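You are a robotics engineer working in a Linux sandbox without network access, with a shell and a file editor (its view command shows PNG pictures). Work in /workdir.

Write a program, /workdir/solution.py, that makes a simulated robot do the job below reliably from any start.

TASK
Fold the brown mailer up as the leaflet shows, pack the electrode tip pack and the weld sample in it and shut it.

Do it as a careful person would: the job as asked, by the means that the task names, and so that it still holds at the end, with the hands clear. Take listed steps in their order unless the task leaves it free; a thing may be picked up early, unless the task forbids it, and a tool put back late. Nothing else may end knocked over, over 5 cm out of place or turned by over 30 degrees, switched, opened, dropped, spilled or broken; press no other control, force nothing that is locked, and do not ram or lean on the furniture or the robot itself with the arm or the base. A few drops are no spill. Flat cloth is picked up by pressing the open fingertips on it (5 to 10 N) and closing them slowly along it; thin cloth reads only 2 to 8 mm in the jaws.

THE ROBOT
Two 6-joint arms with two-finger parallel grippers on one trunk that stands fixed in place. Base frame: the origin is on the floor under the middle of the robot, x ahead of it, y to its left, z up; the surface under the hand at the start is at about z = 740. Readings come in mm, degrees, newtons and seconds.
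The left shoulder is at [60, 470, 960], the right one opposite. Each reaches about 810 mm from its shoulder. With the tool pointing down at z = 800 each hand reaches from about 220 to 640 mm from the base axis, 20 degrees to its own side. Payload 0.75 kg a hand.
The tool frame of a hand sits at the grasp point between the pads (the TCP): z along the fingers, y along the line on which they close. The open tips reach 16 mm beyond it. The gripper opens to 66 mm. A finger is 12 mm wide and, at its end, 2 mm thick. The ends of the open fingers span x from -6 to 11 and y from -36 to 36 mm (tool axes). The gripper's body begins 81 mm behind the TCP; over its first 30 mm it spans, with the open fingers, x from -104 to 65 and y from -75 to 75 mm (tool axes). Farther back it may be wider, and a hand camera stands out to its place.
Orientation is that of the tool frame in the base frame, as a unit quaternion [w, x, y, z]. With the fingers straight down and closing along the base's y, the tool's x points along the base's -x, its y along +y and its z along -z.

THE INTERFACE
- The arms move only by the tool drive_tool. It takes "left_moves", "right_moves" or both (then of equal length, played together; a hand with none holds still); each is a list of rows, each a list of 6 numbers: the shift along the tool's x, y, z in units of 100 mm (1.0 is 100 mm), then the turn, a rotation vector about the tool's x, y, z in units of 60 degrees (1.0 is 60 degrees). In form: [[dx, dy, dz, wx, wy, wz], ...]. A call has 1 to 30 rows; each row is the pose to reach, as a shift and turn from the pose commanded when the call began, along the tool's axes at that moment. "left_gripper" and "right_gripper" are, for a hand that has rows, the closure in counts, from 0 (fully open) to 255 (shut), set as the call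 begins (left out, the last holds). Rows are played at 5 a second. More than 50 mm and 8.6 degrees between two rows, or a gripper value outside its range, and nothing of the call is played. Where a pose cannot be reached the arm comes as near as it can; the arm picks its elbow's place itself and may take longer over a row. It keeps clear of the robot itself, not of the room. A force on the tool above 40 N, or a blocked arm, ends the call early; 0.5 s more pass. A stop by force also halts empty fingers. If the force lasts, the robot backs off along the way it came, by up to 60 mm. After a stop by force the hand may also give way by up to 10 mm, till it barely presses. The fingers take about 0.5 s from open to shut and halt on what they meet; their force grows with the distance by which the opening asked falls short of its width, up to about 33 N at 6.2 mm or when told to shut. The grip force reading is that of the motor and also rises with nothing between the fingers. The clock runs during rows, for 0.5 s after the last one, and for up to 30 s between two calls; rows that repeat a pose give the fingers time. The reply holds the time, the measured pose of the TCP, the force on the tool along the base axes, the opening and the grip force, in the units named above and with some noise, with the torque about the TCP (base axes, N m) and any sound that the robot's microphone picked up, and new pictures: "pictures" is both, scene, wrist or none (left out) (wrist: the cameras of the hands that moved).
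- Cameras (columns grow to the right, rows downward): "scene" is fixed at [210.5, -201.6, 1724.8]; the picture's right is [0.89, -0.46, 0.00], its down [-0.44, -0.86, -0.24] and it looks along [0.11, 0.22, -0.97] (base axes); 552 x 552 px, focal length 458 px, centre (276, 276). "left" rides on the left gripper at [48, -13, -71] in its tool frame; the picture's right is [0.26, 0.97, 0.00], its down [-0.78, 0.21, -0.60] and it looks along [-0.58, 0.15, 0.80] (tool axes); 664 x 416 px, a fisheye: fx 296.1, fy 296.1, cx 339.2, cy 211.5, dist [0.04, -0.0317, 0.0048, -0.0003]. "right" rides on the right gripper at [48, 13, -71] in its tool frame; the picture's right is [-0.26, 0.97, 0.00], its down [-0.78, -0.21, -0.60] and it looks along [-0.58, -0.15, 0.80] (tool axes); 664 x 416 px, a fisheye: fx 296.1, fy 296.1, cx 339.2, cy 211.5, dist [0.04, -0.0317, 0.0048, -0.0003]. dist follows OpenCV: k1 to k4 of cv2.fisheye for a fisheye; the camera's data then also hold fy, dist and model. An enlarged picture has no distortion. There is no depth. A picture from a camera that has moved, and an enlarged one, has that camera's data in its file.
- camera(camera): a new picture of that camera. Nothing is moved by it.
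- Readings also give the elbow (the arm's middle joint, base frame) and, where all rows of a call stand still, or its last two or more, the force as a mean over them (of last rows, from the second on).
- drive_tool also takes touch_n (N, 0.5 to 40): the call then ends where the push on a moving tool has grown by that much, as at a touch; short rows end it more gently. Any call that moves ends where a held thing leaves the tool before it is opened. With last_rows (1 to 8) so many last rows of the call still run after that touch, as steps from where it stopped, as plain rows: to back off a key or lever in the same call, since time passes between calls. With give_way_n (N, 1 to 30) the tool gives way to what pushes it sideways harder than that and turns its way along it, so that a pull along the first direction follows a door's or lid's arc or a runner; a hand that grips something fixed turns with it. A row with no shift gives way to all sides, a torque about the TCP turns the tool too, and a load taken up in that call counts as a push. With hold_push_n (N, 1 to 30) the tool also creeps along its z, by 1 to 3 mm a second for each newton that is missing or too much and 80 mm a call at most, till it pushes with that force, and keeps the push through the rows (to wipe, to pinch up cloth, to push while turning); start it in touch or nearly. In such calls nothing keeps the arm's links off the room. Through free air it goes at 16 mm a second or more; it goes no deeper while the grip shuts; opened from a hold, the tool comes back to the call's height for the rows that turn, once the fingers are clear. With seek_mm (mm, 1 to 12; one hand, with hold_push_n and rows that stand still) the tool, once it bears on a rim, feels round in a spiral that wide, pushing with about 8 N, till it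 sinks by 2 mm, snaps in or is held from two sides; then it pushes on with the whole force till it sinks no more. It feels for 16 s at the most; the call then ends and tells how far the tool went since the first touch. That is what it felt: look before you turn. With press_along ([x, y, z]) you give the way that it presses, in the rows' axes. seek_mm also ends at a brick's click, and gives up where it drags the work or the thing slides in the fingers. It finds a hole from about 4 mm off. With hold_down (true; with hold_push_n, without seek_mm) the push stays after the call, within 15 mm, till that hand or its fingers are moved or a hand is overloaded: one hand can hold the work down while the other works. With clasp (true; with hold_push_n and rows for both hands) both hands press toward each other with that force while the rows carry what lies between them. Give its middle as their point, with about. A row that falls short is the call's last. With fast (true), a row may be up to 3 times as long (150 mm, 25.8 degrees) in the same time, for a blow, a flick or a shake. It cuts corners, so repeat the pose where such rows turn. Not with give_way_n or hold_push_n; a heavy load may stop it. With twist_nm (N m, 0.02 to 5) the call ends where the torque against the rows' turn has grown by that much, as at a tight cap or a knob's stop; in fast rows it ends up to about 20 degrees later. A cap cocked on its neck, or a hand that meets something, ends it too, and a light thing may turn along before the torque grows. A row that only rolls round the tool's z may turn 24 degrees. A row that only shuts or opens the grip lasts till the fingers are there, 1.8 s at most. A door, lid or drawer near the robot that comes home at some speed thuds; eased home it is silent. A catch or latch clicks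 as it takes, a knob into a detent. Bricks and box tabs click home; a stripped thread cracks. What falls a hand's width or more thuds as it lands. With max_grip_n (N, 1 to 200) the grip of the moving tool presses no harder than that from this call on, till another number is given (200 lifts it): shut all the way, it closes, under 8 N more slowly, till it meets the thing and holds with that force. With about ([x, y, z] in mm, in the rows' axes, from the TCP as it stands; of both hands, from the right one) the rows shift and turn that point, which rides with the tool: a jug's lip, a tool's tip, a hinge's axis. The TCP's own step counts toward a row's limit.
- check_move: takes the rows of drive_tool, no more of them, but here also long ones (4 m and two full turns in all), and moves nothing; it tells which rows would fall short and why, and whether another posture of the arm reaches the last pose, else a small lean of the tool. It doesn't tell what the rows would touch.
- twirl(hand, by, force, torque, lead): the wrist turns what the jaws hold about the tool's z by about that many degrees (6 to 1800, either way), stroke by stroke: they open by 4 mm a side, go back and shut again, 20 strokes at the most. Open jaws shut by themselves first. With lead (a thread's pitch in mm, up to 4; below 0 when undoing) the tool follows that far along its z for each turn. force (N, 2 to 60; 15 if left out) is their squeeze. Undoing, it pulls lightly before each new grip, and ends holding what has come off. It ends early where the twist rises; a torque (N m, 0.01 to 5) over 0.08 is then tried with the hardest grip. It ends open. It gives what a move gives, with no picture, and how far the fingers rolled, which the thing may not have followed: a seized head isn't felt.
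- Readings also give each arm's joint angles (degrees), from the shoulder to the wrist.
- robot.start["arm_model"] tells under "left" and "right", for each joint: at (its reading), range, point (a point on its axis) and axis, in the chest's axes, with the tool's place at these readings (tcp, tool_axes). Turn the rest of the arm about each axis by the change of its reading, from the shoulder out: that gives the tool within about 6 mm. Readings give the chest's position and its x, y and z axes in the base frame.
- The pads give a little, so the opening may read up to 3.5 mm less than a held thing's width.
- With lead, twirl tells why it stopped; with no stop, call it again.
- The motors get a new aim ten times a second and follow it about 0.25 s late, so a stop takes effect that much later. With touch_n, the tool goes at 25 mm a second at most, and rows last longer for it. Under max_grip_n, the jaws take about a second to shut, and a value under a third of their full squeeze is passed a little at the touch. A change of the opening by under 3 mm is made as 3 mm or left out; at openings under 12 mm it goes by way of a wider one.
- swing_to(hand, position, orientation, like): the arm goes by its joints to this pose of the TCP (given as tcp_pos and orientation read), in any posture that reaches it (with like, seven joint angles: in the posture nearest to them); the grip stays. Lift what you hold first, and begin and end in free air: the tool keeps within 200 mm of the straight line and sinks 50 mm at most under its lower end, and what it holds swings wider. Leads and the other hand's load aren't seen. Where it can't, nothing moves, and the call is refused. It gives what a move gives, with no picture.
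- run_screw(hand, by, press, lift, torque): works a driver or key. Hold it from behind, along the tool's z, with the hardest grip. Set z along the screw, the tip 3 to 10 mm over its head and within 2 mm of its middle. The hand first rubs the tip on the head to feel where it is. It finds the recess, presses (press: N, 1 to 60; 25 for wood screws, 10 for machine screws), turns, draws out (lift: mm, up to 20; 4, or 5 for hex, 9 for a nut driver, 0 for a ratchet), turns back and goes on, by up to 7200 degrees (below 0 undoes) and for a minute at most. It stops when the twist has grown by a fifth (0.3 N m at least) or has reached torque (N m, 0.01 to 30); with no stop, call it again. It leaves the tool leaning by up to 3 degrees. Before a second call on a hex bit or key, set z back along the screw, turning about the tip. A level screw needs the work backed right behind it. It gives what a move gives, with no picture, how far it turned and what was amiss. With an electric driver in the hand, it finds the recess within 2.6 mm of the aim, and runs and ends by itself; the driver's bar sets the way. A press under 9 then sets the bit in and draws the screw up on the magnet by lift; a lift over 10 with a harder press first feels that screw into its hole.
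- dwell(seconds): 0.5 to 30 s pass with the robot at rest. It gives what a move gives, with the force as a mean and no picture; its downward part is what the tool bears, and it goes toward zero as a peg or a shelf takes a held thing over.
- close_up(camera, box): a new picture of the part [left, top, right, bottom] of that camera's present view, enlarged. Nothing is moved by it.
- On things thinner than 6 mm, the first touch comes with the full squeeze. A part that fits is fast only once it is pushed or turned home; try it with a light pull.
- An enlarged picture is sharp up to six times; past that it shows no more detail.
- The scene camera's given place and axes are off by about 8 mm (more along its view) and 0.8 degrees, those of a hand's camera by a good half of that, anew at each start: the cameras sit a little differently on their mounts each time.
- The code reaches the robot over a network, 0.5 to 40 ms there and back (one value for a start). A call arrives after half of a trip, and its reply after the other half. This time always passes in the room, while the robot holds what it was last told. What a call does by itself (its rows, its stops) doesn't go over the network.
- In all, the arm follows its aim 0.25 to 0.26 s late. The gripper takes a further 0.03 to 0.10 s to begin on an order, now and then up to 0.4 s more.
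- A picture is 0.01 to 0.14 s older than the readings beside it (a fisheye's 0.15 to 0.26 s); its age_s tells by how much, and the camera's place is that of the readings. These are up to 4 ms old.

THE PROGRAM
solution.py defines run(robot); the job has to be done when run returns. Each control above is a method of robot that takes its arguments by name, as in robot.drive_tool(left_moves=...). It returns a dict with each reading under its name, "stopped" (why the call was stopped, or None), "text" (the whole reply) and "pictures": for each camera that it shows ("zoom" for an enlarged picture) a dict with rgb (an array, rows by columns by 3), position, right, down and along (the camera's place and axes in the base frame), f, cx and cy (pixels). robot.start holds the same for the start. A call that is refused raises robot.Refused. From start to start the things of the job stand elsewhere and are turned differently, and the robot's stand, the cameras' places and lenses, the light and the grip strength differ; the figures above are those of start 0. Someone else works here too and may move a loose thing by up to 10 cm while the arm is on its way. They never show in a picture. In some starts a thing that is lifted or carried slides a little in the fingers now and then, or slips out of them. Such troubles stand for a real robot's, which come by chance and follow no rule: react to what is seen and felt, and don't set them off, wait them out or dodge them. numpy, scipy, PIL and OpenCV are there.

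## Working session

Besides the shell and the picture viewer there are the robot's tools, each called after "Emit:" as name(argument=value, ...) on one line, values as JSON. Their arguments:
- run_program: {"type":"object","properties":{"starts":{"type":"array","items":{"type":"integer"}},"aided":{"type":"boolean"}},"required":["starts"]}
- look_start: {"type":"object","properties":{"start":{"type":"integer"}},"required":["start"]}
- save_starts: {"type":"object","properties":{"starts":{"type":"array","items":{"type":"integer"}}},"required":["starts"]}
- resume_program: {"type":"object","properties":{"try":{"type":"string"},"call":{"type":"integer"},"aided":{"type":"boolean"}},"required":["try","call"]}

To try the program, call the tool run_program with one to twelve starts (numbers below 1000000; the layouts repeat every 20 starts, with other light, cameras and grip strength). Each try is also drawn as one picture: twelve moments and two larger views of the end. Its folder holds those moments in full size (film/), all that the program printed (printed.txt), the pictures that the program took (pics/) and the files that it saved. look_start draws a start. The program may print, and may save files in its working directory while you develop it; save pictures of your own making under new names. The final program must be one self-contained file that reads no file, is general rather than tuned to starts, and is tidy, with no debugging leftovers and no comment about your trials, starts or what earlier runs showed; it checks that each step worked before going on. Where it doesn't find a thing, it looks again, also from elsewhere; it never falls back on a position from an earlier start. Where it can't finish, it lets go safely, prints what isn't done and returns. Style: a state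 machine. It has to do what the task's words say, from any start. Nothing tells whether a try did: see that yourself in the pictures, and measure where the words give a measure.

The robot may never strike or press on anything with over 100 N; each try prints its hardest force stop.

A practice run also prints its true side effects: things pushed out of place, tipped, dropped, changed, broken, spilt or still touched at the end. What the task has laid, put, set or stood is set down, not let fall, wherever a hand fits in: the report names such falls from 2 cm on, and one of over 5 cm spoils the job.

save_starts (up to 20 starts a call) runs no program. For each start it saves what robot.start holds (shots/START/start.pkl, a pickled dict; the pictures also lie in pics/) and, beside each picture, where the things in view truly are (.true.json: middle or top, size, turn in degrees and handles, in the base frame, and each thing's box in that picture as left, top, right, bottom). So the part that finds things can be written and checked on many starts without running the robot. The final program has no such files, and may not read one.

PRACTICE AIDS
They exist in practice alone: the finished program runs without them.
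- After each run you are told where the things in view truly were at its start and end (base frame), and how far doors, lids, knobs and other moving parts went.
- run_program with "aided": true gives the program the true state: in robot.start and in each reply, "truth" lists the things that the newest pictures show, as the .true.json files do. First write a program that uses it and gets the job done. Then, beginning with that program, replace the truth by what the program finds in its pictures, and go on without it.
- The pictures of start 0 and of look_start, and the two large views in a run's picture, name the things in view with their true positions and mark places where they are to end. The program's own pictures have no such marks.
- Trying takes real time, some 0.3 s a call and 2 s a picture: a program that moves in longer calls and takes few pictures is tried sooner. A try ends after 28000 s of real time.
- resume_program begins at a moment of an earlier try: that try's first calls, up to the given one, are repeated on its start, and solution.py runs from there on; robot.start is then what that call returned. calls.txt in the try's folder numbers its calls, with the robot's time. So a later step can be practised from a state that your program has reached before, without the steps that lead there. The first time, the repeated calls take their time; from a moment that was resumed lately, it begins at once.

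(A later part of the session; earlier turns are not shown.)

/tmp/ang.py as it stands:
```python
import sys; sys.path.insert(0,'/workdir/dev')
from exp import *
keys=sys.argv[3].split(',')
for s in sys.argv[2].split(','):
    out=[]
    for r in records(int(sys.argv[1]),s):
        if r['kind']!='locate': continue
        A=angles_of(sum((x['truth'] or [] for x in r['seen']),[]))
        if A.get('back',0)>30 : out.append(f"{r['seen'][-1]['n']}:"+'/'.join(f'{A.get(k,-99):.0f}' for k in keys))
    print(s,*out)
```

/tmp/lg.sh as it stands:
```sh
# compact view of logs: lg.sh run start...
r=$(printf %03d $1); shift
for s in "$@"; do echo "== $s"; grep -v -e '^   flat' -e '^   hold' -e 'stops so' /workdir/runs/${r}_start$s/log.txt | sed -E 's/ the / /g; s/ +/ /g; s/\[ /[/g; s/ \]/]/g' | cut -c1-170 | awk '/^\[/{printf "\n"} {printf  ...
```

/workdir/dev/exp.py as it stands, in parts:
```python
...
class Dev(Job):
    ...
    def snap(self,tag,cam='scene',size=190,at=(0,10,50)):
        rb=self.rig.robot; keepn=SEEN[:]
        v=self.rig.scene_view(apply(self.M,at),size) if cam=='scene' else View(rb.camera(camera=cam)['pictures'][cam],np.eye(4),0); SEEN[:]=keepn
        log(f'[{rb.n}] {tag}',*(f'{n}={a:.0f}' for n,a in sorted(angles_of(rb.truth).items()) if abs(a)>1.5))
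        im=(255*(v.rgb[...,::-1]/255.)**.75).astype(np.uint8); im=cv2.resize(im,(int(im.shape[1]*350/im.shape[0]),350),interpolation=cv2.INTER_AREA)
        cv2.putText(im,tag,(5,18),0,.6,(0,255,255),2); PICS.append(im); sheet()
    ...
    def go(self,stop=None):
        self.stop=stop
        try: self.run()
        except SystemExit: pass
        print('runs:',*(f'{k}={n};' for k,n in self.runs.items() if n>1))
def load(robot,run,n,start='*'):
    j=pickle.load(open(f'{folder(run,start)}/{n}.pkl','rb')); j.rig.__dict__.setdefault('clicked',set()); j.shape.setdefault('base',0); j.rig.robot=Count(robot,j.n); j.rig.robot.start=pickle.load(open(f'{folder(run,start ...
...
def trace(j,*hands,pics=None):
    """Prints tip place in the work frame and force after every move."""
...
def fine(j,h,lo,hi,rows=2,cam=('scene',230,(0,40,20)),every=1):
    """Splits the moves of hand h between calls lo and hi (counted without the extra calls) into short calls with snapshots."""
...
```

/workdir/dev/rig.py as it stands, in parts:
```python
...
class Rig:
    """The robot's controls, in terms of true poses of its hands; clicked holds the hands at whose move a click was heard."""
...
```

Emit:
run_program(starts=[6,9,11,14], aided=true)

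```text
start 6: the program ran to its end; ended at 840 s after 532 calls; force stops 0; side effects: none; picture: runs/062_start6/film.png
truly, at the start (base frame, mm): brown mailer middle [439.0, 70.0, 741.0], turned -24.0 degrees; electrode tip pack middle [306.0, -263.0, 748.0], turned -79.0 degrees; brown mailer inside top [441.0, 74.0, 743.0], turned -24.0 degrees; weld sample middle [322.0, 284.0, 748.0], turned -125.0 degrees; brown mailer left front ear middle [318.0, 43.0, 741.0], turned to -0.0 degrees (shut 90.0, open 0.0); brown mailer front wall middle [409.0, 2.0, 741.0], turned to 0.0 degrees (shut 90.0, open 0.0); brown mailer left outer wall middle [337.0, 116.0, 741.0], turned to -0.0 degrees (shut 90.0, open 0.0); brown mailer left wall top middle [307.0, 129.0, 741.0], turned to -0.0 degrees (shut 90.0, open 0.0); brown mailer left inner wall middle [278.0, 142.0, 741.0], turned to -0.0 degrees (shut 90.0, open 0.0); brown mailer right front ear middle [501.0, -38.0, 741.0], turned to -0.0 degrees (shut 90.0, open 0.0); brown mailer left back ear middle [378.0, 179.0, 741.0], turned to 0.0 degrees (shut 90.0, open 0.0); brown mailer left lid wing middle [415.0, 244.0, 741.0], turned to 0.0 degrees (shut 90.0, open 0.0); brown mailer back wall middle [470.0, 140.0, 741.0], turned to -0.0 degrees (shut 90.0, open 0.0); brown mailer right outer wall middle [542.0, 25.0, 741.0], turned to -0.0 degrees (shut 90.0, open 0.0); brown mailer lid middle [500.0, 207.0, 741.0], turned to -0.0 degrees (shut 90.0, open 0.0); brown mailer right wall top middle [572.0, 12.0, 741.0], turned to -0.0 degrees (shut 90.0, open 0.0)
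truly, at the end (base frame, mm): brown mailer middle [385.0, -1.0, 741.0], turned -91.0 degrees; brown mailer left wall top middle [386.0, 79.0, 800.0], turned to 82.9 degrees (shut 90.0, open 0.0); brown mailer right wall top middle [385.0, -81.0, 800.0], turned to 79.4 degrees (shut 90.0, open 0.0); brown mailer left outer wall middle [386.0, 82.0, 771.0], turned to 89.6 degrees (shut 90.0, open 0.0); brown mailer right outer wall middle [385.0, -85.0, 771.0], turned to 89.6 degrees (shut 90.0, open 0.0); brown mailer left inner wall middle [386.0, 75.0, 772.0], turned to 96.3 degrees (shut 90.0, open 0.0); brown mailer right inner wall middle [385.0, -78.0, 773.0], turned to 99.8 degrees (shut 90.0, open 0.0); brown mailer left lid wing middle [388.0, 69.0, 777.0], turned to 93.8 degrees (shut 90.0, open 0.0); brown mailer right lid wing middle [386.0, -72.0, 777.0], turned to 93.8 degrees (shut 90.0, open 0.0); brown mailer lid middle [386.0, -1.0, 797.0], turned to 91.5 degrees (shut 90.0, open 0.0); brown mailer front wall middle [339.0, -1.0, 770.0], turned to 89.2 degrees (shut 90.0, open 0.0); brown mailer tuck flap middle [342.0, -1.0, 770.0], turned to 88.0 degrees (shut 90.0, open 0.0); brown mailer back wall middle [431.0, -2.0, 771.0], turned to 91.2 degrees (shut 90.0, open 0.0)
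truly, parts that move: brown mailer left front ear turns from 90 (shut) to 0 (open) degrees: -0 at the start, -16.6 to 172 on the way, 89.4 at the end; brown mailer front wall turns from 90 (shut) to 0 (open) degrees: 0 at the start, -0.2 to 142.3 on the way, 89.2 at the end; brown mailer left outer wall turns from 90 (shut) to 0 (open) degrees: -0 at the start, -0 to 90.5 on the way, 89.6 at the end; brown mailer left wall top turns from 90 (shut) to 0 (open) degrees: -0 at the start, -1.4 to 99.2 on the way, 82.9 at the end; brown mailer left inner wall turns from 90 (shut) to 0 (open) degrees: -0 at the start, -0.5 to 110.3 on the way, 96.3 at the end; brown mailer right front ear turns from 90 (shut) to 0 (open) degrees: -0 at the start, -16.6 to 172 on the way, 89.4 at the end; brown mailer left back ear turns from 90 (shut) to 0 (open) degrees: 0 at the start, -31 to 172 on the way, 89.4 at the end; brown mailer left lid wing turns from 90 (shut) to 0 (open) degrees: 0 at the start, 0 to 172 on the way, 93.8 at the end
calibrate the cameras
put the weld sample aside
put the electrode tip pack aside
see the mailer
turn the blank sideways
see the mailer
raise the front wall
see the mailer
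raise the back wall
see the mailer
turn the front to the robot
see the mailer
fold the left ears
see the mailer
fold the right ears
see the mailer
lock the right side wall
see the mailer
lock the left side wall
see the mailer
fold the left wing
see the mailer
fold the right wing
see the mailer
fold the tuck flap
see the mailer
pack the electrode tip pack
see the mailer
pack the weld sample
see the mailer
shut the lid
see the mailer
done: the mailer is folded, packed and shut
runs:

start 9: the program ran to its end; ended at 381 s after 264 calls; force stops 0; side effects: none; picture: runs/062_start9/film.png
truly, at the start (base frame, mm): brown mailer middle [415.0, -40.0, 741.0], turned 49.0 degrees; electrode tip pack middle [441.0, -331.0, 748.0], turned -23.0 degrees; brown mailer inside top [412.0, -38.0, 743.0], turned 49.0 degrees; weld sample middle [364.0, 338.0, 748.0], turned 158.0 degrees; brown mailer right lid wing middle [363.0, 127.0, 741.0], turned to 0.0 degrees (shut 90.0, open 0.0); brown mailer lid middle [302.0, 57.0, 741.0], turned to -0.0 degrees (shut 90.0, open 0.0); brown mailer tuck flap middle [249.0, 103.0, 741.0], turned to -0.0 degrees (shut 90.0, open 0.0); brown mailer right back ear middle [424.0, 84.0, 741.0], turned to 0.0 degrees (shut 90.0, open 0.0); brown mailer left wall top middle [320.0, -150.0, 741.0], turned to -0.0 degrees (shut 90.0, open 0.0); brown mailer left inner wall middle [300.0, -174.0, 741.0], turned to -0.0 degrees (shut 90.0, open 0.0); brown mailer left outer wall middle [342.0, -126.0, 741.0], turned to -0.0 degrees (shut 90.0, open 0.0); brown mailer back wall middle [358.0, 9.0, 741.0], turned to -0.0 degrees (shut 90.0, open 0.0); brown mailer left back ear middle [294.0, -68.0, 741.0], turned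 to 0.0 degrees (shut 90.0, open 0.0); brown mailer left front ear middle [406.0, -164.0, 741.0], turned to -0.0 degrees (shut 90.0, open 0.0); brown mailer left lid wing middle [241.0, -13.0, 741.0], turned to 0.0 degrees (shut 90.0, open 0.0); brown mailer right outer wall middle [489.0, 45.0, 741.0], turned to -0.0 degrees (shut 90.0, open 0.0)
truly, at the end (base frame, mm): brown mailer middle [358.0, -63.0, 748.0], turned 7.0 degrees; electrode tip pack middle [390.0, -392.0, 748.0], turned -90.0 degrees; brown mailer inside top [357.0, -58.0, 749.0], turned 7.0 degrees; weld sample middle [401.0, 381.0, 748.0], turned 89.0 degrees; brown mailer tuck flap middle [330.0, 155.0, 742.0], turned to 0.1 degrees (shut 90.0, open 0.0); brown mailer front wall middle [364.0, -108.0, 782.0], turned to 82.7 degrees (shut 90.0, open 0.0); brown mailer left front ear middle [265.0, -121.0, 781.0], turned to -0.9 degrees (shut 90.0, open 0.0); brown mailer right front ear middle [463.0, -96.0, 781.0], turned to -0.9 degrees (shut 90.0, open 0.0); brown mailer lid middle [339.0, 85.0, 742.0], turned to -0.1 degrees (shut 90.0, open 0.0); brown mailer right lid wing middle [431.0, 97.0, 742.0], turned to 0.2 degrees (shut 90.0, open 0.0); brown mailer left outer wall middle [246.0, -77.0, 748.0], turned to 0.0 degrees (shut 90.0, open 0.0); brown mailer left lid wing middle [247.0, 73.0, 742.0], turned to 0.4 degrees (shut 90.0, open 0.0); brown mailer left wall top middle [214.0, -81.0, 748.0], turned to -1.1 degrees (shut 90.0, open 0.0); brown mailer left inner wall middle [183.0, -85.0, 746.0], turned to -1.1 degrees (shut 90.0, open 0.0); brown mailer right outer wall middle [470.0, -48.0, 748.0], turned to 0.1 degrees (shut 90.0, open 0.0); brown mailer back wall middle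 [349.0, 12.0, 742.0], turned to 7.4 degrees (shut 90.0, open 0.0)
truly, parts that move: brown mailer right lid wing turns from 90 (shut) to 0 (open) degrees: 0 at the start, 0 to 0.3 on the way, 0.2 at the end; brown mailer lid turns from 90 (shut) to 0 (open) degrees: -0 at the start, -0.2 to 0.4 on the way, -0.1 at the end; brown mailer tuck flap turns from 90 (shut) to 0 (open) degrees: -0 at the start, -0 to 0.2 on the way, 0.1 at the end; brown mailer right back ear turns from 90 (shut) to 0 (open) degrees: 0 at the start, 0 to 0.4 on the way, 0.4 at the end; brown mailer left wall top turns from 90 (shut) to 0 (open) degrees: -0 at the start, -1.1 to -0 on the way, -1.1 at the end; brown mailer left inner wall turns from 90 (shut) to 0 (open) degrees: -0 at the start, -1.1 to -0 on the way, -1.1 at the end; brown mailer left outer wall turns from 90 (shut) to 0 (open) degrees: -0 at the start, -0 to 1.2 on the way, 0 at the end; brown mailer back wall turns from 90 (shut) to 0 (open) degrees: -0 at the start, -0 to 22.9 on the way, 7.4 at the end
calibrate the cameras
put the weld sample aside
put the electrode tip pack aside
see the mailer
turn the blank sideways
see the mailer
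raise the front wall
trying to raise the front wall: the finger did not get under the card
see the mailer
raise the front wall
trying to raise the front wall: the finger did not get under the card
see the mailer
raise the front wall
see the mailer
raise the back wall
trying to raise the back wall: the right hand cannot follow the way from [ 520. -119.  870.]
see the mailer
raise the back wall
trying to raise the back wall: the right hand cannot follow the way from [ 520. -119.  870.]
see the mailer
raise the back wall
trying to raise the back wall: the right hand cannot follow the way from [ 520. -119.  870.]
see the mailer
raise the back wall
trying to raise the back wall: the right hand cannot follow the way from [ 520. -119.  870.]
see the mailer
not done: could not raise the back wall, nor do what comes after it
runs: raise the front wall=3; raise the back wall=4;

start 11: the program ran to its end; ended at 883 s after 557 calls; force stops 0; side effects: none; picture: runs/062_start11/film.png
truly, at the start (base frame, mm): brown mailer middle [454.0, -147.0, 741.0], turned -135.0 degrees; electrode tip pack middle [405.0, -434.0, 748.0], turned -163.0 degrees; brown mailer inside top [457.0, -150.0, 743.0], turned -135.0 degrees; weld sample middle [371.0, 121.0, 748.0], turned -140.0 degrees; brown mailer right inner wall middle [330.0, -272.0, 741.0], turned to -0.0 degrees (shut 90.0, open 0.0); brown mailer right wall top middle [352.0, -250.0, 741.0], turned to -0.0 degrees (shut 90.0, open 0.0); brown mailer left front ear middle [472.0, -24.0, 741.0], turned to -0.0 degrees (shut 90.0, open 0.0); brown mailer front wall middle [401.0, -94.0, 741.0], turned to 0.0 degrees (shut 90.0, open 0.0); brown mailer right back ear middle [436.0, -270.0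, 741.0], turned to 0.0 degrees (shut 90.0, open 0.0); brown mailer right outer wall middle [375.0, -227.0, 741.0], turned to -0.0 degrees (shut 90.0, open 0.0); brown mailer right lid wing middle [494.0, -318.0, 741.0], turned to 0.0 degrees (shut 90.0, open 0.0); brown mailer right front ear middle [331.0, -166.0, 741.0], turned to -0.0 degrees (shut 90.0, open 0.0); brown mailer left outer wall middle [533.0, -68.0, 741.0], turned to -0.0 degrees (shut 90.0, open 0.0); brown mailer left wall top middle [556.0, -45.0, 741.0], turned to -0.0 degrees (shut 90.0, open 0.0); brown mailer left inner wall middle [578.0, -22.0, 741.0], turned to -0.0 degrees (shut 90.0, open 0.0); brown mailer back wall middle [508.0, -201.0, 741.0], turned to -0.0 degrees (shut 90.0, open 0.0)
truly, at the end (base frame, mm): brown mailer left wall top middle [382.0, 82.0, 800.0], turned to 81.4 degrees (shut 90.0, open 0.0); brown mailer right wall top middle [383.0, -79.0, 800.0], turned to 80.2 degrees (shut 90.0, open 0.0); brown mailer left outer wall middle [382.0, 85.0, 771.0], turned to 89.6 degrees (shut 90.0, open 0.0); brown mailer left inner wall middle [382.0, 78.0, 772.0], turned to 97.8 degrees (shut 90.0, open 0.0); brown mailer right outer wall middle [383.0, -82.0, 771.0], turned to 89.6 degrees (shut 90.0, open 0.0); brown mailer left lid wing middle [384.0, 72.0, 777.0], turned to 94.1 degrees (shut 90.0, open 0.0); brown mailer right inner wall middle [383.0, -75.0, 772.0], turned to 99.0 degrees (shut 90.0, open 0.0); brown mailer right lid wing middle [385.0, -69.0, 777.0], turned to 94.0 degrees (shut 90.0, open 0.0); brown mailer lid middle [383.0, 2.0, 797.0], turned to 91.5 degrees (shut 90.0, open 0.0); brown mailer front wall middle [336.0, 1.0, 770.0], turned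 to 89.2 degrees (shut 90.0, open 0.0); brown mailer tuck flap middle [339.0, 1.0, 770.0], turned to 88.0 degrees (shut 90.0, open 0.0); brown mailer back wall middle [429.0, 2.0, 771.0], turned to 91.2 degrees (shut 90.0, open 0.0)
truly, parts that move: brown mailer right inner wall turns from 90 (shut) to 0 (open) degrees: -0 at the start, -0.4 to 109.7 on the way, 99 at the end; brown mailer right wall top turns from 90 (shut) to 0 (open) degrees: -0 at the start, -0.7 to 92.8 on the way, 80.2 at the end; brown mailer left front ear turns from 90 (shut) to 0 (open) degrees: -0 at the start, -18.9 to 172 on the way, 89.7 at the end; brown mailer front wall turns from 90 (shut) to 0 (open) degrees: 0 at the start, -1.1 to 143.1 on the way, 89.2 at the end; brown mailer right back ear turns from 90 (shut) to 0 (open) degrees: 0 at the start, -27.8 to 172 on the way, 89.4 at the end; brown mailer right outer wall turns from 90 (shut) to 0 (open) degrees: -0 at the start, -1.8 to 90.6 on the way, 89.6 at the end; brown mailer right lid wing turns from 90 (shut) to 0 (open) degrees: 0 at the start, 0 to 172 on the way, 94 at the end; brown mailer right front ear turns from 90 (shut) to 0 (open) degrees: -0 at the start, -18.9 to 172 on the way, 89.4 at the end
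calibrate the cameras
put the weld sample aside
put the electrode tip pack aside
see the mailer
turn the blank sideways
see the mailer
turn the blank sideways
see the mailer
raise the front wall
see the mailer
raise the back wall
see the mailer
turn the front to the robot
see the mailer
fold the left ears
see the mailer
fold the right ears
see the mailer
lock the right side wall
see the mailer
lock the left side wall
see the mailer
fold the left wing
see the mailer
fold the right wing
see the mailer
fold the tuck flap
see the mailer
pack the electrode tip pack
see the mailer
pack the weld sample
see the mailer
shut the lid
see the mailer
done: the mailer is folded, packed and shut
runs: turn the blank sideways=2;

start 14: the program ran to its end; ended at 875 s after 559 calls; force stops 0; side effects: none; picture: runs/062_start14/film.png
truly, at the start (base frame, mm): brown mailer middle [361.0, -31.0, 741.0], turned -25.0 degrees; electrode tip pack middle [344.0, -313.0, 748.0], turned -14.0 degrees; brown mailer inside top [362.0, -27.0, 743.0], turned -25.0 degrees; weld sample middle [493.0, 258.0, 748.0], turned -154.0 degrees; brown mailer left lid wing middle [338.0, 143.0, 741.0], turned to 0.0 degrees (shut 90.0, open 0.0); brown mailer left back ear middle [300.0, 78.0, 741.0], turned to 0.0 degrees (shut 90.0, open 0.0); brown mailer lid middle [423.0, 105.0, 741.0], turned to -0.0 degrees (shut 90.0, open 0.0); brown mailer back wall middle [392.0, 38.0, 741.0], turned to -0.0 degrees (shut 90.0, open 0.0); brown mailer tuck flap middle [452.0, 169.0, 741.0], turned to -0.0 degrees (shut 90.0, open 0.0); brown mailer left outer wall middle [258.0, 16.0, 741.0], turned to -0.0 degrees (shut 90.0, open 0.0); brown mailer front wall middle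 [329.0, -99.0, 741.0], turned to 0.0 degrees (shut 90.0, open 0.0); brown mailer left wall top middle [229.0, 29.0, 741.0], turned to -0.0 degrees (shut 90.0, open 0.0); brown mailer left inner wall middle [200.0, 42.0, 741.0], turned to -0.0 degrees (shut 90.0, open 0.0); brown mailer right front ear middle [421.0, -140.0, 741.0], turned to -0.0 degrees (shut 90.0, open 0.0); brown mailer left front ear middle [239.0, -57.0, 741.0], turned to -0.0 degrees (shut 90.0, open 0.0); brown mailer right lid wing middle [507.0, 66.0, 741.0], turned to 0.0 degrees (shut 90.0, open 0.0)
truly, at the end (base frame, mm): brown mailer left wall top middle [378.0, 85.0, 800.0], turned to 81.4 degrees (shut 90.0, open 0.0); brown mailer right wall top middle [379.0, -76.0, 800.0], turned to 80.0 degrees (shut 90.0, open 0.0); brown mailer left outer wall middle [378.0, 88.0, 771.0], turned to 89.6 degrees (shut 90.0, open 0.0); brown mailer right outer wall middle [379.0, -79.0, 771.0], turned to 89.6 degrees (shut 90.0, open 0.0); brown mailer left inner wall middle [378.0, 81.0, 772.0], turned to 97.8 degrees (shut 90.0, open 0.0); brown mailer left lid wing middle [380.0, 75.0, 777.0], turned to 94.3 degrees (shut 90.0, open 0.0); brown mailer right inner wall middle [379.0, -72.0, 772.0], turned to 99.2 degrees (shut 90.0, open 0.0); brown mailer right lid wing middle [381.0, -65.0, 777.0], turned to 95.3 degrees (shut 90.0, open 0.0); brown mailer lid middle [379.0, 5.0, 797.0], turned to 91.5 degrees (shut 90.0, open 0.0); brown mailer tuck flap middle [335.0, 4.0, 770.0], turned to 88.0 degrees (shut 90.0, open 0.0); brown mailer front wall middle [332.0, 4.0, 770.0], turned to 89.3 degrees (shut 90.0, open 0.0); brown mailer back wall middle [425.0, 5.0, 771.0], turned to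 91.2 degrees (shut 90.0, open 0.0)
truly, parts that move: brown mailer left lid wing turns from 90 (shut) to 0 (open) degrees: 0 at the start, 0 to 172 on the way, 94.3 at the end; brown mailer left back ear turns from 90 (shut) to 0 (open) degrees: 0 at the start, -31.4 to 172 on the way, 89.5 at the end; brown mailer lid turns from 90 (shut) to 0 (open) degrees: -0 at the start, -73.3 to 91.5 on the way, 91.5 at the end; brown mailer back wall turns from 90 (shut) to 0 (open) degrees: -0 at the start, -0 to 149.1 on the way, 91.2 at the end; brown mailer tuck flap turns from 90 (shut) to 0 (open) degrees: -0 at the start, -0 to 111.3 on the way, 88 at the end; brown mailer left outer wall turns from 90 (shut) to 0 (open) degrees: -0 at the start, -0 to 90.6 on the way, 89.6 at the end; brown mailer front wall turns from 90 (shut) to 0 (open) degrees: 0 at the start, -0.2 to 140.7 on the way, 89.3 at the end; brown mailer left wall top turns from 90 (shut) to 0 (open) degrees: -0 at the start, -1.3 to 99.2 on the way, 81.4 at the end
calibrate the cameras
put the weld sample aside
trying to put the weld sample aside: the jaws do not hold the weld sample
put the weld sample aside
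put the electrode tip pack aside
see the mailer
turn the blank sideways
see the mailer
raise the front wall
see the mailer
raise the back wall
see the mailer
turn the front to the robot
see the mailer
fold the left ears
see the mailer
fold the right ears
see the mailer
lock the right side wall
see the mailer
lock the left side wall
see the mailer
fold the left wing
see the mailer
fold the right wing
see the mailer
fold the tuck flap
see the mailer
pack the electrode tip pack
see the mailer
pack the weld sample
see the mailer
shut the lid
see the mailer
done: the mailer is folded, packed and shut
runs: put the weld sample aside=2;
```

```bash
cd /workdir; bash /tmp/lg.sh 62 9 14; python3 /tmp/ang.py 62 6,11,14 back,front; cat /tmp/sheet.py
```

```text
== 9

[0 0s] calibrate camerasgauge (422,-37,50) [6.5 -1.1] [-1.2 0.1 0.1 1. 0. -0.3] [-0.3 0.1 -0. 2.3 -3.2 -1.2]
[63 76s] put weld sample aside survey elec (453,-327,158) err [2.1 0.5] 0 weld (366,341,159) err [-1.3 0.3] 0 pick weld 1 o23.6 [-0. -0.9]
[87 102s] put electrode tip pack aside pick elec 1 o49.4 [-3.2 1.7] see[104] 3 (422,-36,50) err [-0. 0.1] 0.1
[104 123s] turn blank sideways see[121] 3 (383,-63,6) err [-0.1 0.1] -0.1
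[121 146s] raise front wall see[129] 2 (383,-64,5) err [0.2 0.6] -0.1 TROUBLE 142 finger did not get under card see[154] 3 (372,-62,6) err [0. -0.1] 0.0 base=0 front=-0/-0 back=0/0
[154 202s] raise front wall see[161] 2 (375,-64,6) err [0.4 0.7] -0.0 TROUBLE 174 finger did not get under card see[186] 3 (366,-63,7) err [-0.3 0.1] 0.0 base=0 front=0/0 back=0/0
[186 258s] raise front wall see[193] 2 (365,-63,7) err [-0.3 0.6] -0.0 see[234] 3 (365,-60,8) err [-0. 0.6] 0.2 base=7 front=83/83 back=8/7
[234 352s] raise back wall TROUBLE 234 right hand cannot follow way from [520. -119. 870.] see[241] 3 (365,-60,8) err [0. 0.5] 0.2 base=7 back=8/7
[241 357s] raise back wall TROUBLE 241 right hand cannot follow way from [520. -119. 870.] see[248] 3 (365,-60,8) err [0. 0.6] 0.2 base=7 back=8/7
[248 363s] raise back wall TROUBLE 248 right hand cannot follow way from [520. -119. 870.] see[255] 3 (365,-60,8) err [0. 0.5] 0.2 base=7 back=8/7
[255 369s] raise back wall TROUBLE 255 right hand cannot follow way from [520. -119. 870.] see[262] 3 (365,-60,8) err [-0. 0.5] 0.2 base=7 back=8/7
== 14

[0 0s] calibrate camerasgauge (362,-33,-25) [1.3 -0.1] [0.1 0.1 -0.2 0.5 -0.7 1.7] [-0.6 0. 0.1 0.8 0.2 -1.4]
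[63 77s] put weld sample aside survey elec (343,-315,166) err [-0.9 0.2] 0 weld (496,254,26) err [0.4 -1.8] 0 pick weld 1 o10.2 False TROUBLE 84 jaws do not hold weld sample
[87 103s] put weld sample aside survey elec (344,-315,166) err [0.4 0.2] 0 weld (549,302,26) err [0.4 -2.5] -2 pick weld 1 o23.5 [-0.9 -0.]
[112 133s] put electrode tip pack aside pick elec 1 o49.4 [0.4 1.4] see[129] 3 (362,-33,-25) err [-0. -0.] 0.0
[129 154s] turn blank sideways see[146] 3 (356,-59,-4) err [-0.1 -0.7] -0.2
[146 176s] raise front wall see[153] 2 (357,-60,-4) err [0.7 -0.7] 0.0 see[194] 3 (356,-56,-4) err [0.2 -0.8] -0.5 base=7 front=84/84 back=8/7
[194 270s] raise back wall see[201] 2 (356,-56,-4) err [0.3 0.1] 0.0 back=8/7 see[226] 3 (354,-63,-1) err [-0.3 -0.3] 0.1 base=0 back=89/89 bearR=-0/-15 bearL=1/-15
[226 379s] turn front to robot see[242] 3 (380,-1,-90) err [1. -0.4] -0.0
[242 404s] fold left ears see[251] 2 (382,-2,-89) err [0.8 -0.6] 0.0 see[275] 3 (382,0,-90) err [1. 0.2] 0.2 fearL=97/94 bearL=95/94
[275 452s] fold right ears see[284] 2 (380,2,-90) err [0.3 0.3] -0.1 see[308] 3 (382,-0,-89) err [1. 0.1] 0.0 fearR=97/94 bearR=97/94
[308 502s] lock right side wall see[317] 2 (380,4,-90) err [0.1 -0.1] -0.1 ? 341 heard: click see[356] 3 (384,2,-89) err [0.4 -0.4] 0.1 outerR=90/90 topR=83/80 innerR=97/99
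[356 574s] lock left side wall see[365] 2 (380,-1,-89) err [1.1 -0.2] 0.1 ? 388 heard: click see[403] 3 (383,1,-90) err [0.3 -0.] 0.2 outerL=90/90 topL=83/80 innerL=97/99
[403 646s] fold left wing see[412] 2 (379,-2,-90) err [0.6 0.1] -0.3 see[430] 3 (381,1,-89) err [0.3 -0.2] -0.1 wingL=94/94
[430 684s] fold right wing see[439] 2 (381,3,-90) err [0.3 0.2] 0.1 see[457] 3 (381,1,-90) err [0.9 -0.1] -0.2 wingR=95/96
[457 720s] fold tuck flap see[466] 2 (379,3,-91) err [0.8 1.1] -0.2 see[486] 3 (380,3,-90) err [0.8 0.3] -0.1 lid=-38/-39 tuck=50/51
[486 757s] pack electrode tip pack pick elec 1 o49.4 [1.7 0.5] see[507] 3 (381,3,-90) err [0.2 -0.3] 0.2 wingR=96/95 wingL=96/94
[507 789s] pack weld sample pick weld 1 o23.5 [-1.3 -2.5] see[528] 3 (380,3,-90) err [0.1 -0.3] 0.2 wingR=96/95 wingL=96/94
[528 821s] shut lid see[535] 2 (381,3,-90) err [0.4 0.1] 0.1 see[557] 3 (380,2,-90) err [0. -0.8] 0.2 lid=91/92 tuck=88/88
6 201:89/76 217:84/85 226:83/90 250:82/-99 259:82/88 283:85/-99 292:84/88 329:88/89 338:89/90 376:89/90 385:89/90 412:90/90 439:90/90 459:89/90 480:89/89 501:89/89 508:89/89 530:91/89
11 222:88/77 239:84/85 248:83/90 272:83/-99 281:83/89 305:84/-99 314:84/89 355:89/89 364:89/90 401:89/90 410:89/90 437:90/90 464:90/90 484:89/89 505:89/89 526:89/89 533:89/89 555:91/89
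14 226:89/73 242:83/84 251:83/88 275:86/-99 284:84/89 308:86/-99 317:84/88 356:88/89 365:89/90 403:89/90 412:89/90 439:90/90 466:90/90 486:89/90 507:89/89 528:89/89 535:89/89 557:91/89
import sys,cv2,numpy as np,glob
d=sys.argv[1]; ims=[]
for n in sys.argv[2:]:
    f=glob.glob(f'/workdir/runs/{d}/pics/{n}_*.png')+glob.glob(f'/workdir/runs/{d}/film/{n}*.png') if not n.startswith('f') else glob.glob(f'/workdir/runs/{d}/film/{n[1:]}_*.png')
    im=cv2.imread(f[0]); im=(255*(im/255.)**.75).astype(np.uint8); H=400
    im=cv2.resize(im,(int(im.shape[1]*H/im.shape[0]),H),interpolation=cv2.INTER_AREA); cv2.putText(im,n,(5,18),0,.6,(0,255,255),2); ims.append(im)
rows=[[]]
for im in ims:
    if sum(i.shape[1] for i in rows[-1])+im.shape[1]>1700: rows.append([])
    rows[-1].append(im)
rows=[np.hstack(r) for r in rows]; W=max(r.shape[1] for r in rows)
cv2.imwrite('/workdir/view/a.png',np.vstack([np.pad(r,((0,0),(0,W-r.shape[1]),(0,0))) for r in rows]))
```

```bash
cd /workdir; ls runs/062_start9/film runs/062_start9/pics | head -80; sed -n 120,200p runs/062_start9/calls.txt | cut -c1-200
```

```text
runs/062_start9/film:
00_0s.png
01_17s.png
02_42s.png
03_68s.png
04_88s.png
05_106s.png
06_125s.png
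07_161s.png
08_208s.png
09_261s.png
10_324s.png
11_381s.png

runs/062_start9/pics:
000_left.json
000_left.png
000_right.json
000_right.png
000_scene.json
000_scene.png
004_scene.json
004_scene.png
005_zoom.json
005_zoom.png
008_left.json
008_left.png
012_left.json
012_left.png
015_left.json
015_left.png
019_left.json
019_left.png
022_left.json
022_left.png
026_left.json
026_left.png
029_left.json
029_left.png
034_left.json
034_left.png
038_left.json
038_left.png
043_right.json
043_right.png
046_right.json
046_right.png
050_right.json
050_right.png
053_right.json
053_right.png
057_right.json
057_right.png
061_right.json
061_right.png
064_right.json
064_right.png
069_right.json
069_right.png
073_right.json
073_right.png
075_zoom.json
075_zoom.png
079_left.json
079_left.png
082_right.json
082_right.png
083_scene.json
083_scene.png
086_left.json
086_left.png
090_right.json
090_right.png
091_scene.json
091_scene.png
094_left.json
094_left.png
095_zoom.json
095_zoom.png
107_right.json
120 146.3 s camera
121 146.3 s close_up
122 148.2 s swing_to
123 149.9 s drive_tool
124 151.0 s drive_tool
125 152.2 s drive_tool
126 153.2 s swing_to
127 154.2 s dwell
128 154.2 s camera
129 154.2 s close_up
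130 156.5 s swing_to
131 158.0 s drive_tool
132 159.6 s drive_tool
133 161.3 s drive_tool
134 163.1 s drive_tool
135 166.2 s drive_tool
136 176.7 s dwell
137 178.6 s drive_tool
138 180.9 s drive_tool
139 182.9 s swing_to
140 184.6 s drive_tool
141 186.1 s drive_tool
142 188.0 s drive_tool
143 189.1 s drive_tool
144 191.6 s drive_tool
145 192.7 s drive_tool
146 195.3 s drive_tool
147 196.9 s swing_to
148 198.0 s drive_tool
149 199.0 s dwell
150 199.0 s camera
151 200.9 s swing_to
152 201.9 s dwell
153 201.9 s camera
154 201.9 s close_up
155 205.0 s swing_to
156 206.7 s drive_tool
157 207.9 s drive_tool
158 209.0 s drive_tool
159 210.0 s dwell
160 210.0 s camera
161 210.0 s close_up
162 212.3 s swing_to
163 213.9 s drive_tool
164 215.4 s drive_tool
165 217.1 s drive_tool
166 218.8 s drive_tool
167 221.9 s drive_tool
168 232.4 s dwell
169 234.3 s drive_tool
170 236.6 s drive_tool
171 238.6 s swing_to
172 240.3 s drive_tool
173 241.8 s drive_tool
174 243.8 s drive_tool
175 244.9 s drive_tool
176 247.4 s drive_tool
177 248.5 s drive_tool
178 251.0 s drive_tool
179 252.6 s swing_to
180 253.7 s drive_tool
181 254.7 s dwell
182 254.7 s camera
183 256.6 s swing_to
184 257.6 s dwell
185 257.6 s camera
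186 257.7 s close_up
187 260.8 s swing_to
188 262.5 s drive_tool
189 263.8 s drive_tool
190 264.9 s drive_tool
191 265.9 s dwell
192 265.9 s camera
193 265.9 s close_up
194 268.2 s swing_to
195 269.7 s drive_tool
196 271.2 s drive_tool
197 272.9 s drive_tool
198 274.6 s drive_tool
199 277.7 s drive_tool
200 288.2 s dwell
```

View /workdir/runs/062_start9/film.png

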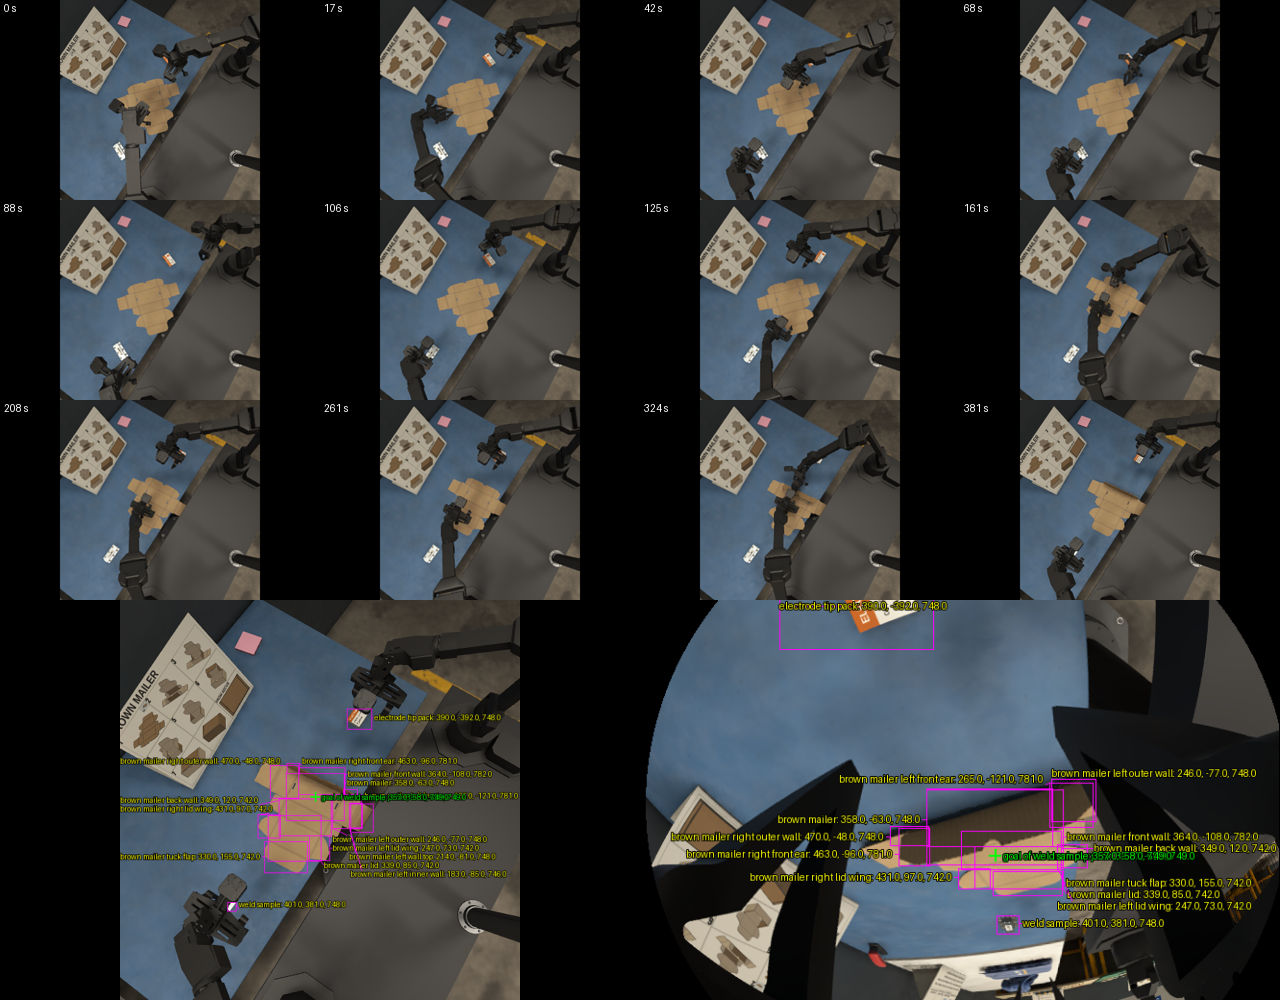

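```bash
cd /workdir; cat > solution.py <<'E'
import sys; sys.path.insert(0,'/workdir/dev')
from exp import *
def run(robot):
    j=load(robot,62,121,9); trace(j,'left','right'); fine(j,'right',133,135,2,('scene',110,(28,-80,0)),every=1)
    op=j.pry
    def pry(*a):
        j.snap('before pry','scene',110,(28,-80,0)); raise SystemExit
    Dev.pry=lambda s,*a: pry(*a)
    j.go(stop='back wall')
E
```

```text
(no output)
```

Emit:
resume_program(try="062_start9", call=121, aided=true)

```text
start 9: the program ran to its end; ended at 189 s after 42 calls; force stops 0; side effects: lab mailer back is still touched; picture: runs/063_start9/film.png
truly, at the start (base frame, mm): brown mailer middle [415.0, -40.0, 741.0], turned 49.0 degrees; electrode tip pack middle [441.0, -331.0, 748.0], turned -23.0 degrees; brown mailer inside top [412.0, -38.0, 743.0], turned 49.0 degrees; weld sample middle [364.0, 338.0, 748.0], turned 158.0 degrees; brown mailer right lid wing middle [363.0, 127.0, 741.0], turned to 0.0 degrees (shut 90.0, open 0.0); brown mailer lid middle [302.0, 57.0, 741.0], turned to -0.0 degrees (shut 90.0, open 0.0); brown mailer tuck flap middle [249.0, 103.0, 741.0], turned to -0.0 degrees (shut 90.0, open 0.0); brown mailer right back ear middle [424.0, 84.0, 741.0], turned to 0.0 degrees (shut 90.0, open 0.0); brown mailer left wall top middle [320.0, -150.0, 741.0], turned to -0.0 degrees (shut 90.0, open 0.0); brown mailer left inner wall middle [300.0, -174.0, 741.0], turned to -0.0 degrees (shut 90.0, open 0.0); brown mailer left outer wall middle [342.0, -126.0, 741.0], turned to -0.0 degrees (shut 90.0, open 0.0); brown mailer back wall middle [358.0, 9.0, 741.0], turned to -0.0 degrees (shut 90.0, open 0.0); brown mailer left back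 ear middle [294.0, -68.0, 741.0], turned to 0.0 degrees (shut 90.0, open 0.0); brown mailer left front ear middle [406.0, -164.0, 741.0], turned to -0.0 degrees (shut 90.0, open 0.0); brown mailer left lid wing middle [241.0, -13.0, 741.0], turned to 0.0 degrees (shut 90.0, open 0.0); brown mailer right outer wall middle [489.0, 45.0, 741.0], turned to -0.0 degrees (shut 90.0, open 0.0)
truly, at the end (base frame, mm): brown mailer middle [377.0, -68.0, 745.0], turned 5.0 degrees; electrode tip pack middle [390.0, -392.0, 748.0], turned -90.0 degrees; brown mailer inside top [377.0, -64.0, 746.0], turned 5.0 degrees; weld sample middle [401.0, 381.0, 748.0], turned 89.0 degrees; brown mailer back wall middle [370.0, 7.0, 741.0], turned to 3.9 degrees (shut 90.0, open 0.0); brown mailer right back ear middle [470.0, 15.0, 742.0], turned to 0.2 degrees (shut 90.0, open 0.0); brown mailer lid middle [364.0, 81.0, 742.0], turned to 0.1 degrees (shut 90.0, open 0.0); brown mailer right lid wing middle [456.0, 89.0, 742.0], turned to 0.2 degrees (shut 90.0, open 0.0); brown mailer right outer wall middle [489.0, -58.0, 745.0], turned to 1.1 degrees (shut 90.0, open 0.0); brown mailer left back ear middle [271.0, -3.0, 742.0], turned to 0.4 degrees (shut 90.0, open 0.0); brown mailer right wall top middle [521.0, -55.0, 746.0], turned to -0.0 degrees (shut 90.0, open 0.0); brown mailer left lid wing middle [271.0, 72.0, 742.0], turned to 0.3 degrees (shut 90.0, open 0.0); brown mailer front wall middle [384.0, -143.0, 750.0], turned to -0.4 degrees (shut 90.0, open 0.0); brown mailer tuck flap middle [357.0, 151.0, 742.0], turned to 0.1 degrees (shut 90.0, open 0.0); brown mailer left outer wall middle [265.0, -78.0, 745.0], turned to 1.0 degrees (shut 90.0, open 0.0); brown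 mailer right front ear middle [483.0, -132.0, 750.0], turned to 0.2 degrees (shut 90.0, open 0.0)
truly, parts that move: brown mailer right lid wing turns from 90 (shut) to 0 (open) degrees: 0 at the start, 0 to 0.2 on the way, 0.2 at the end; brown mailer lid turns from 90 (shut) to 0 (open) degrees: -0 at the start, -0 to 0.1 on the way, 0.1 at the end; brown mailer tuck flap turns from 90 (shut) to 0 (open) degrees: -0 at the start, -0 to 0.2 on the way, 0.1 at the end; brown mailer right back ear turns from 90 (shut) to 0 (open) degrees: 0 at the start, 0 to 0.2 on the way, 0.2 at the end; brown mailer left wall top turns from 90 (shut) to 0 (open) degrees: -0 at the start, -0 to -0 on the way, -0 at the end; brown mailer left inner wall turns from 90 (shut) to 0 (open) degrees: -0 at the start, -0 to -0 on the way, -0 at the end; brown mailer left outer wall turns from 90 (shut) to 0 (open) degrees: -0 at the start, -0 to 1 on the way, 1 at the end; brown mailer back wall turns from 90 (shut) to 0 (open) degrees: -0 at the start, -0 to 19 on the way, 3.9 at the end
raise the front wall
runs:
```

```bash
cd /workdir; cat runs/063_start9/log.txt | cut -c1-200
```

```text
[121 0s] raise the front wall
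123 l [26 64 16] e[-2  0 -2] F[-6  8  6] o26 r [ -18 -122  230] e[3 0 6] F[ 3  1 -4] o66
124 l [29 64  7] e[1 0 1] F[-8  9  6] o26 r [ -18 -122  230] e[3 0 6] F[ 3  3 -4] o66
125 l [29 63  7] e[ 1 -1  1] F[-7  8 17] o26 r [ -19 -122  230] e[3 0 6] F[ 4  3 -3] o66
   flat left lag [-0.8  0.7]
   see[129] 2 (384,-64,6) err [-0.2  0.6] -0.1
131 l [29 64  7] e[ 1 -1  1] F[-4  7 18] o26 r [ 27 -87  14] e[-1  2  1] F[3 2 4] o46
132 l [29 64  7] e[ 1 -1  1] F[-2  6 18] o26 r [ 28 -90   2] e[0 0 2] F[-3 -2 10] o46
133 l [29 64  7] e[ 1 -1  1] F[-4  7 18] o26 r [ 31 -83   2] e[3 1 1] F[-10  -9   5] o46
[134] 133.0
135 l [29 64  7] e[ 2 -1  1] F[-3  6 18] o26 r [ 30 -81   2] e[ 2 -3  1] F[-14 -15   7] o47
[136] 133.2
137 l [29 65  7] e[ 2 -1  1] F[-4  6 18] o26 r [ 31 -81   2] e[ 3 -5  1] F[-16 -17  11] o47
[138] 133.4
139 l [29 65  7] e[ 2 -1  1] F[-3  7 20] o26 r [ 30 -81   3] e[ 2 -6 -4] F[ -3 -10  -6] o47
[140] 134.0
141 l [29 64  7] e[ 1 -1  1] F[-4  6 19] o26 r [ 30 -81   7] e[ 2 -7 -4] F[13  4 -8] o47
[142] 134.2 back=2
143 l [29 65  7] e[ 1 -1  1] F[-3  7 18] o26 r [ 30 -81  13] e[ 2 -7 -3] F[ 2 -5 -6] o47
[144] 134.4 back=4
145 l [29 65  7] e[ 1 -1  1] F[-3  7 19] o26 r [ 30 -80  22] e[ 2 -7 -3] F[-1 -7 -8] o47
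[146] 135.0 back=7 front=2
147 l [29 64  7] e[ 2 -1  1] F[-3  6 19] o26 r [ 30 -79  27] e[ 2 -7 -5] F[-2 -9 -8] o47
[148] 135.2 back=8 front=3
149 l [29 64  7] e[ 2 -1  1] F[-3  6 19] o26 r [ 30 -77  35] e[ 2 -7 -5] F[ 0 -8 -7] o47
[150] 135.4 back=11 front=5
151 l [29 64  7] e[ 2 -1  1] F[-2  7 19] o26 r [ 30 -75  45] e[ 2 -7 -3] F[ 0 -5 -7] o47
[152] 135.6 back=14 front=6 outerR=2
153 l [29 64  7] e[ 2 -1  1] F[-1  6 19] o26 r [ 30 -73  52] e[ 2 -6 -3] F[-1 -7 -7] o47
[154] 135.8 back=17 front=7 outerR=2
155 l [29 64  7] e[ 2 -1  1] F[-2  6 18] o26 r [ 30 -71  56] e[ 2 -6 -3] F[-2 -9 -8] o47
[156] 135.10 back=18 front=7 outerR=2
157 l [29 64  7] e[ 2 -1  1] F[-3  6 19] o26 r [ 30 -71  56] e[ 2 -6 -2] F[11  3 -2] o47
[158] 135.12 back=18 front=7 outerR=2
160 l [29 64  7] e[ 2 -1  1] F[-1  4 19] o26 r [ 30 -81  11] e[ 2 -7 -3] F[ 4 -2  4] o47
161 l [29 64  7] e[ 2 -1  1] F[-1  6 18] o26 r [  29 -112  114] e[ 1 -1  1] F[-1  0 -6] o46
[163] before pry back=4
```

View /workdir/view/a.png

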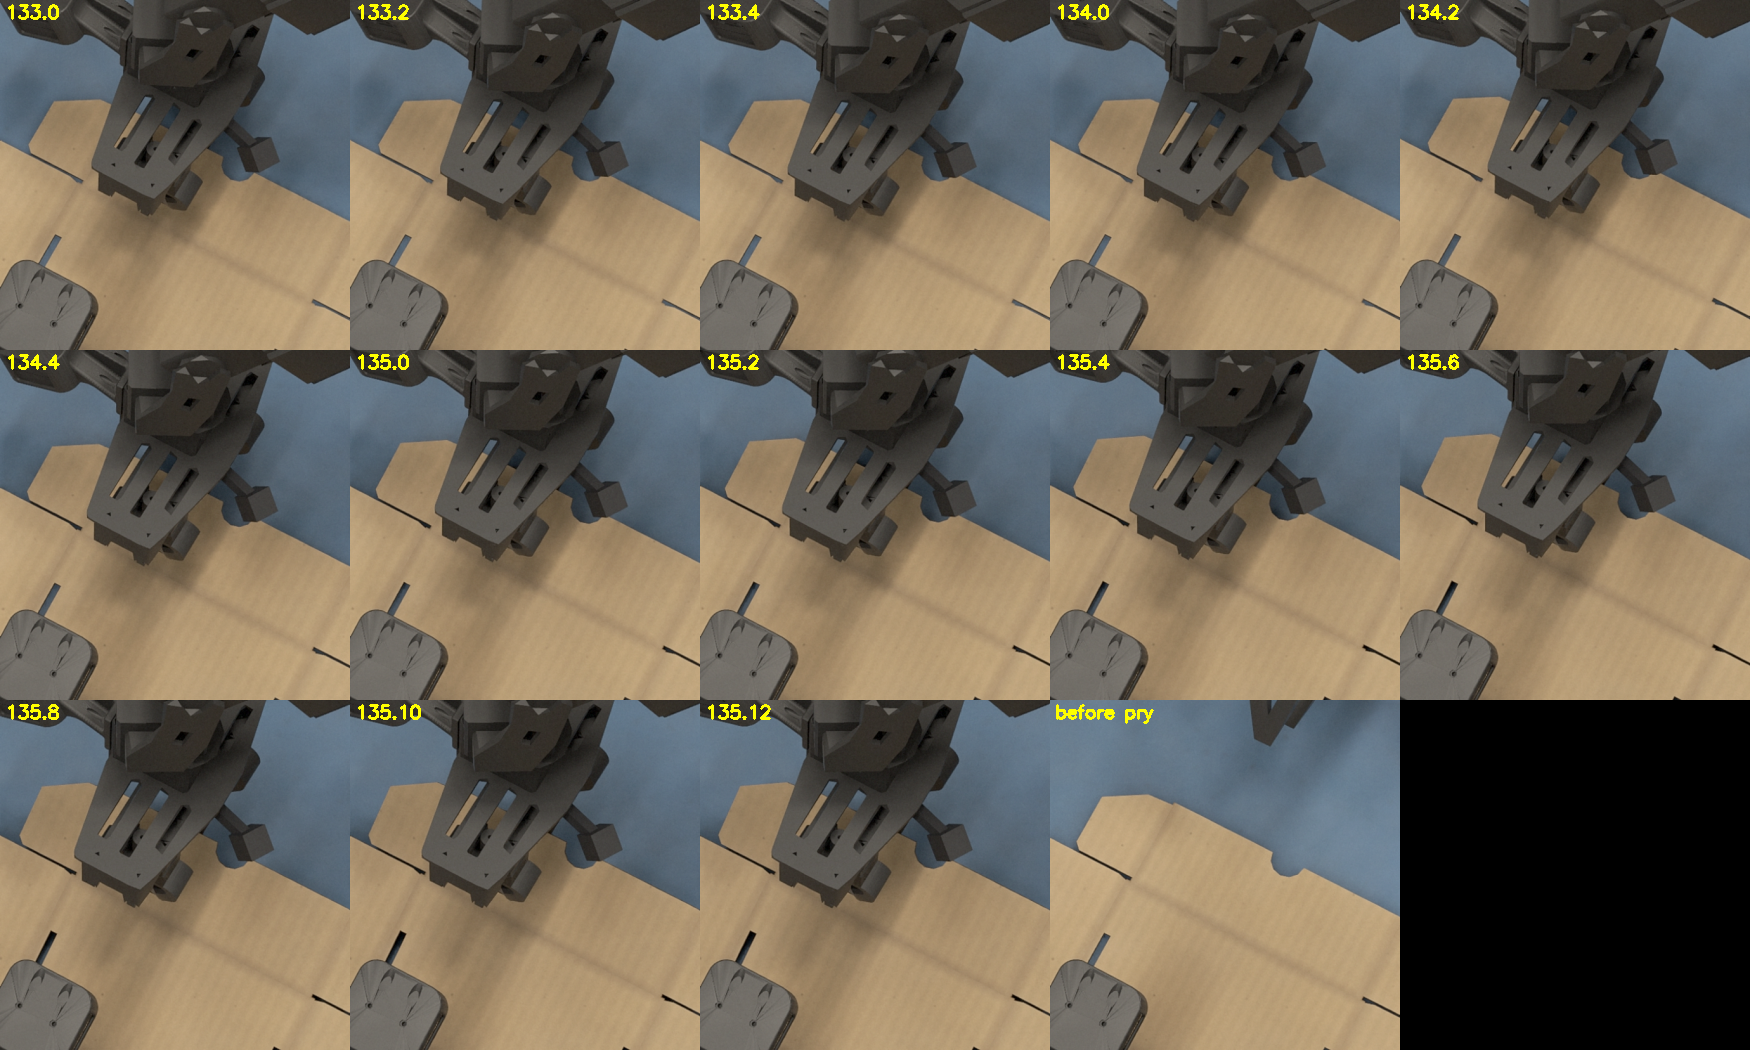

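```bash
cd /workdir; cat > solution.py <<'E'
import sys; sys.path.insert(0,'/workdir/dev')
from exp import *
def run(robot):
    j=load(robot,62,121,9); trace(j,'left','right')
    ow=Rig.wait
    def wait(s,t):
        if t>5: j.snap('top','scene',110,(28,-80,0))
        ow(s,t)
    Rig.wait=wait
    j.go(stop='back wall')
E
```

```text
(no output)
```

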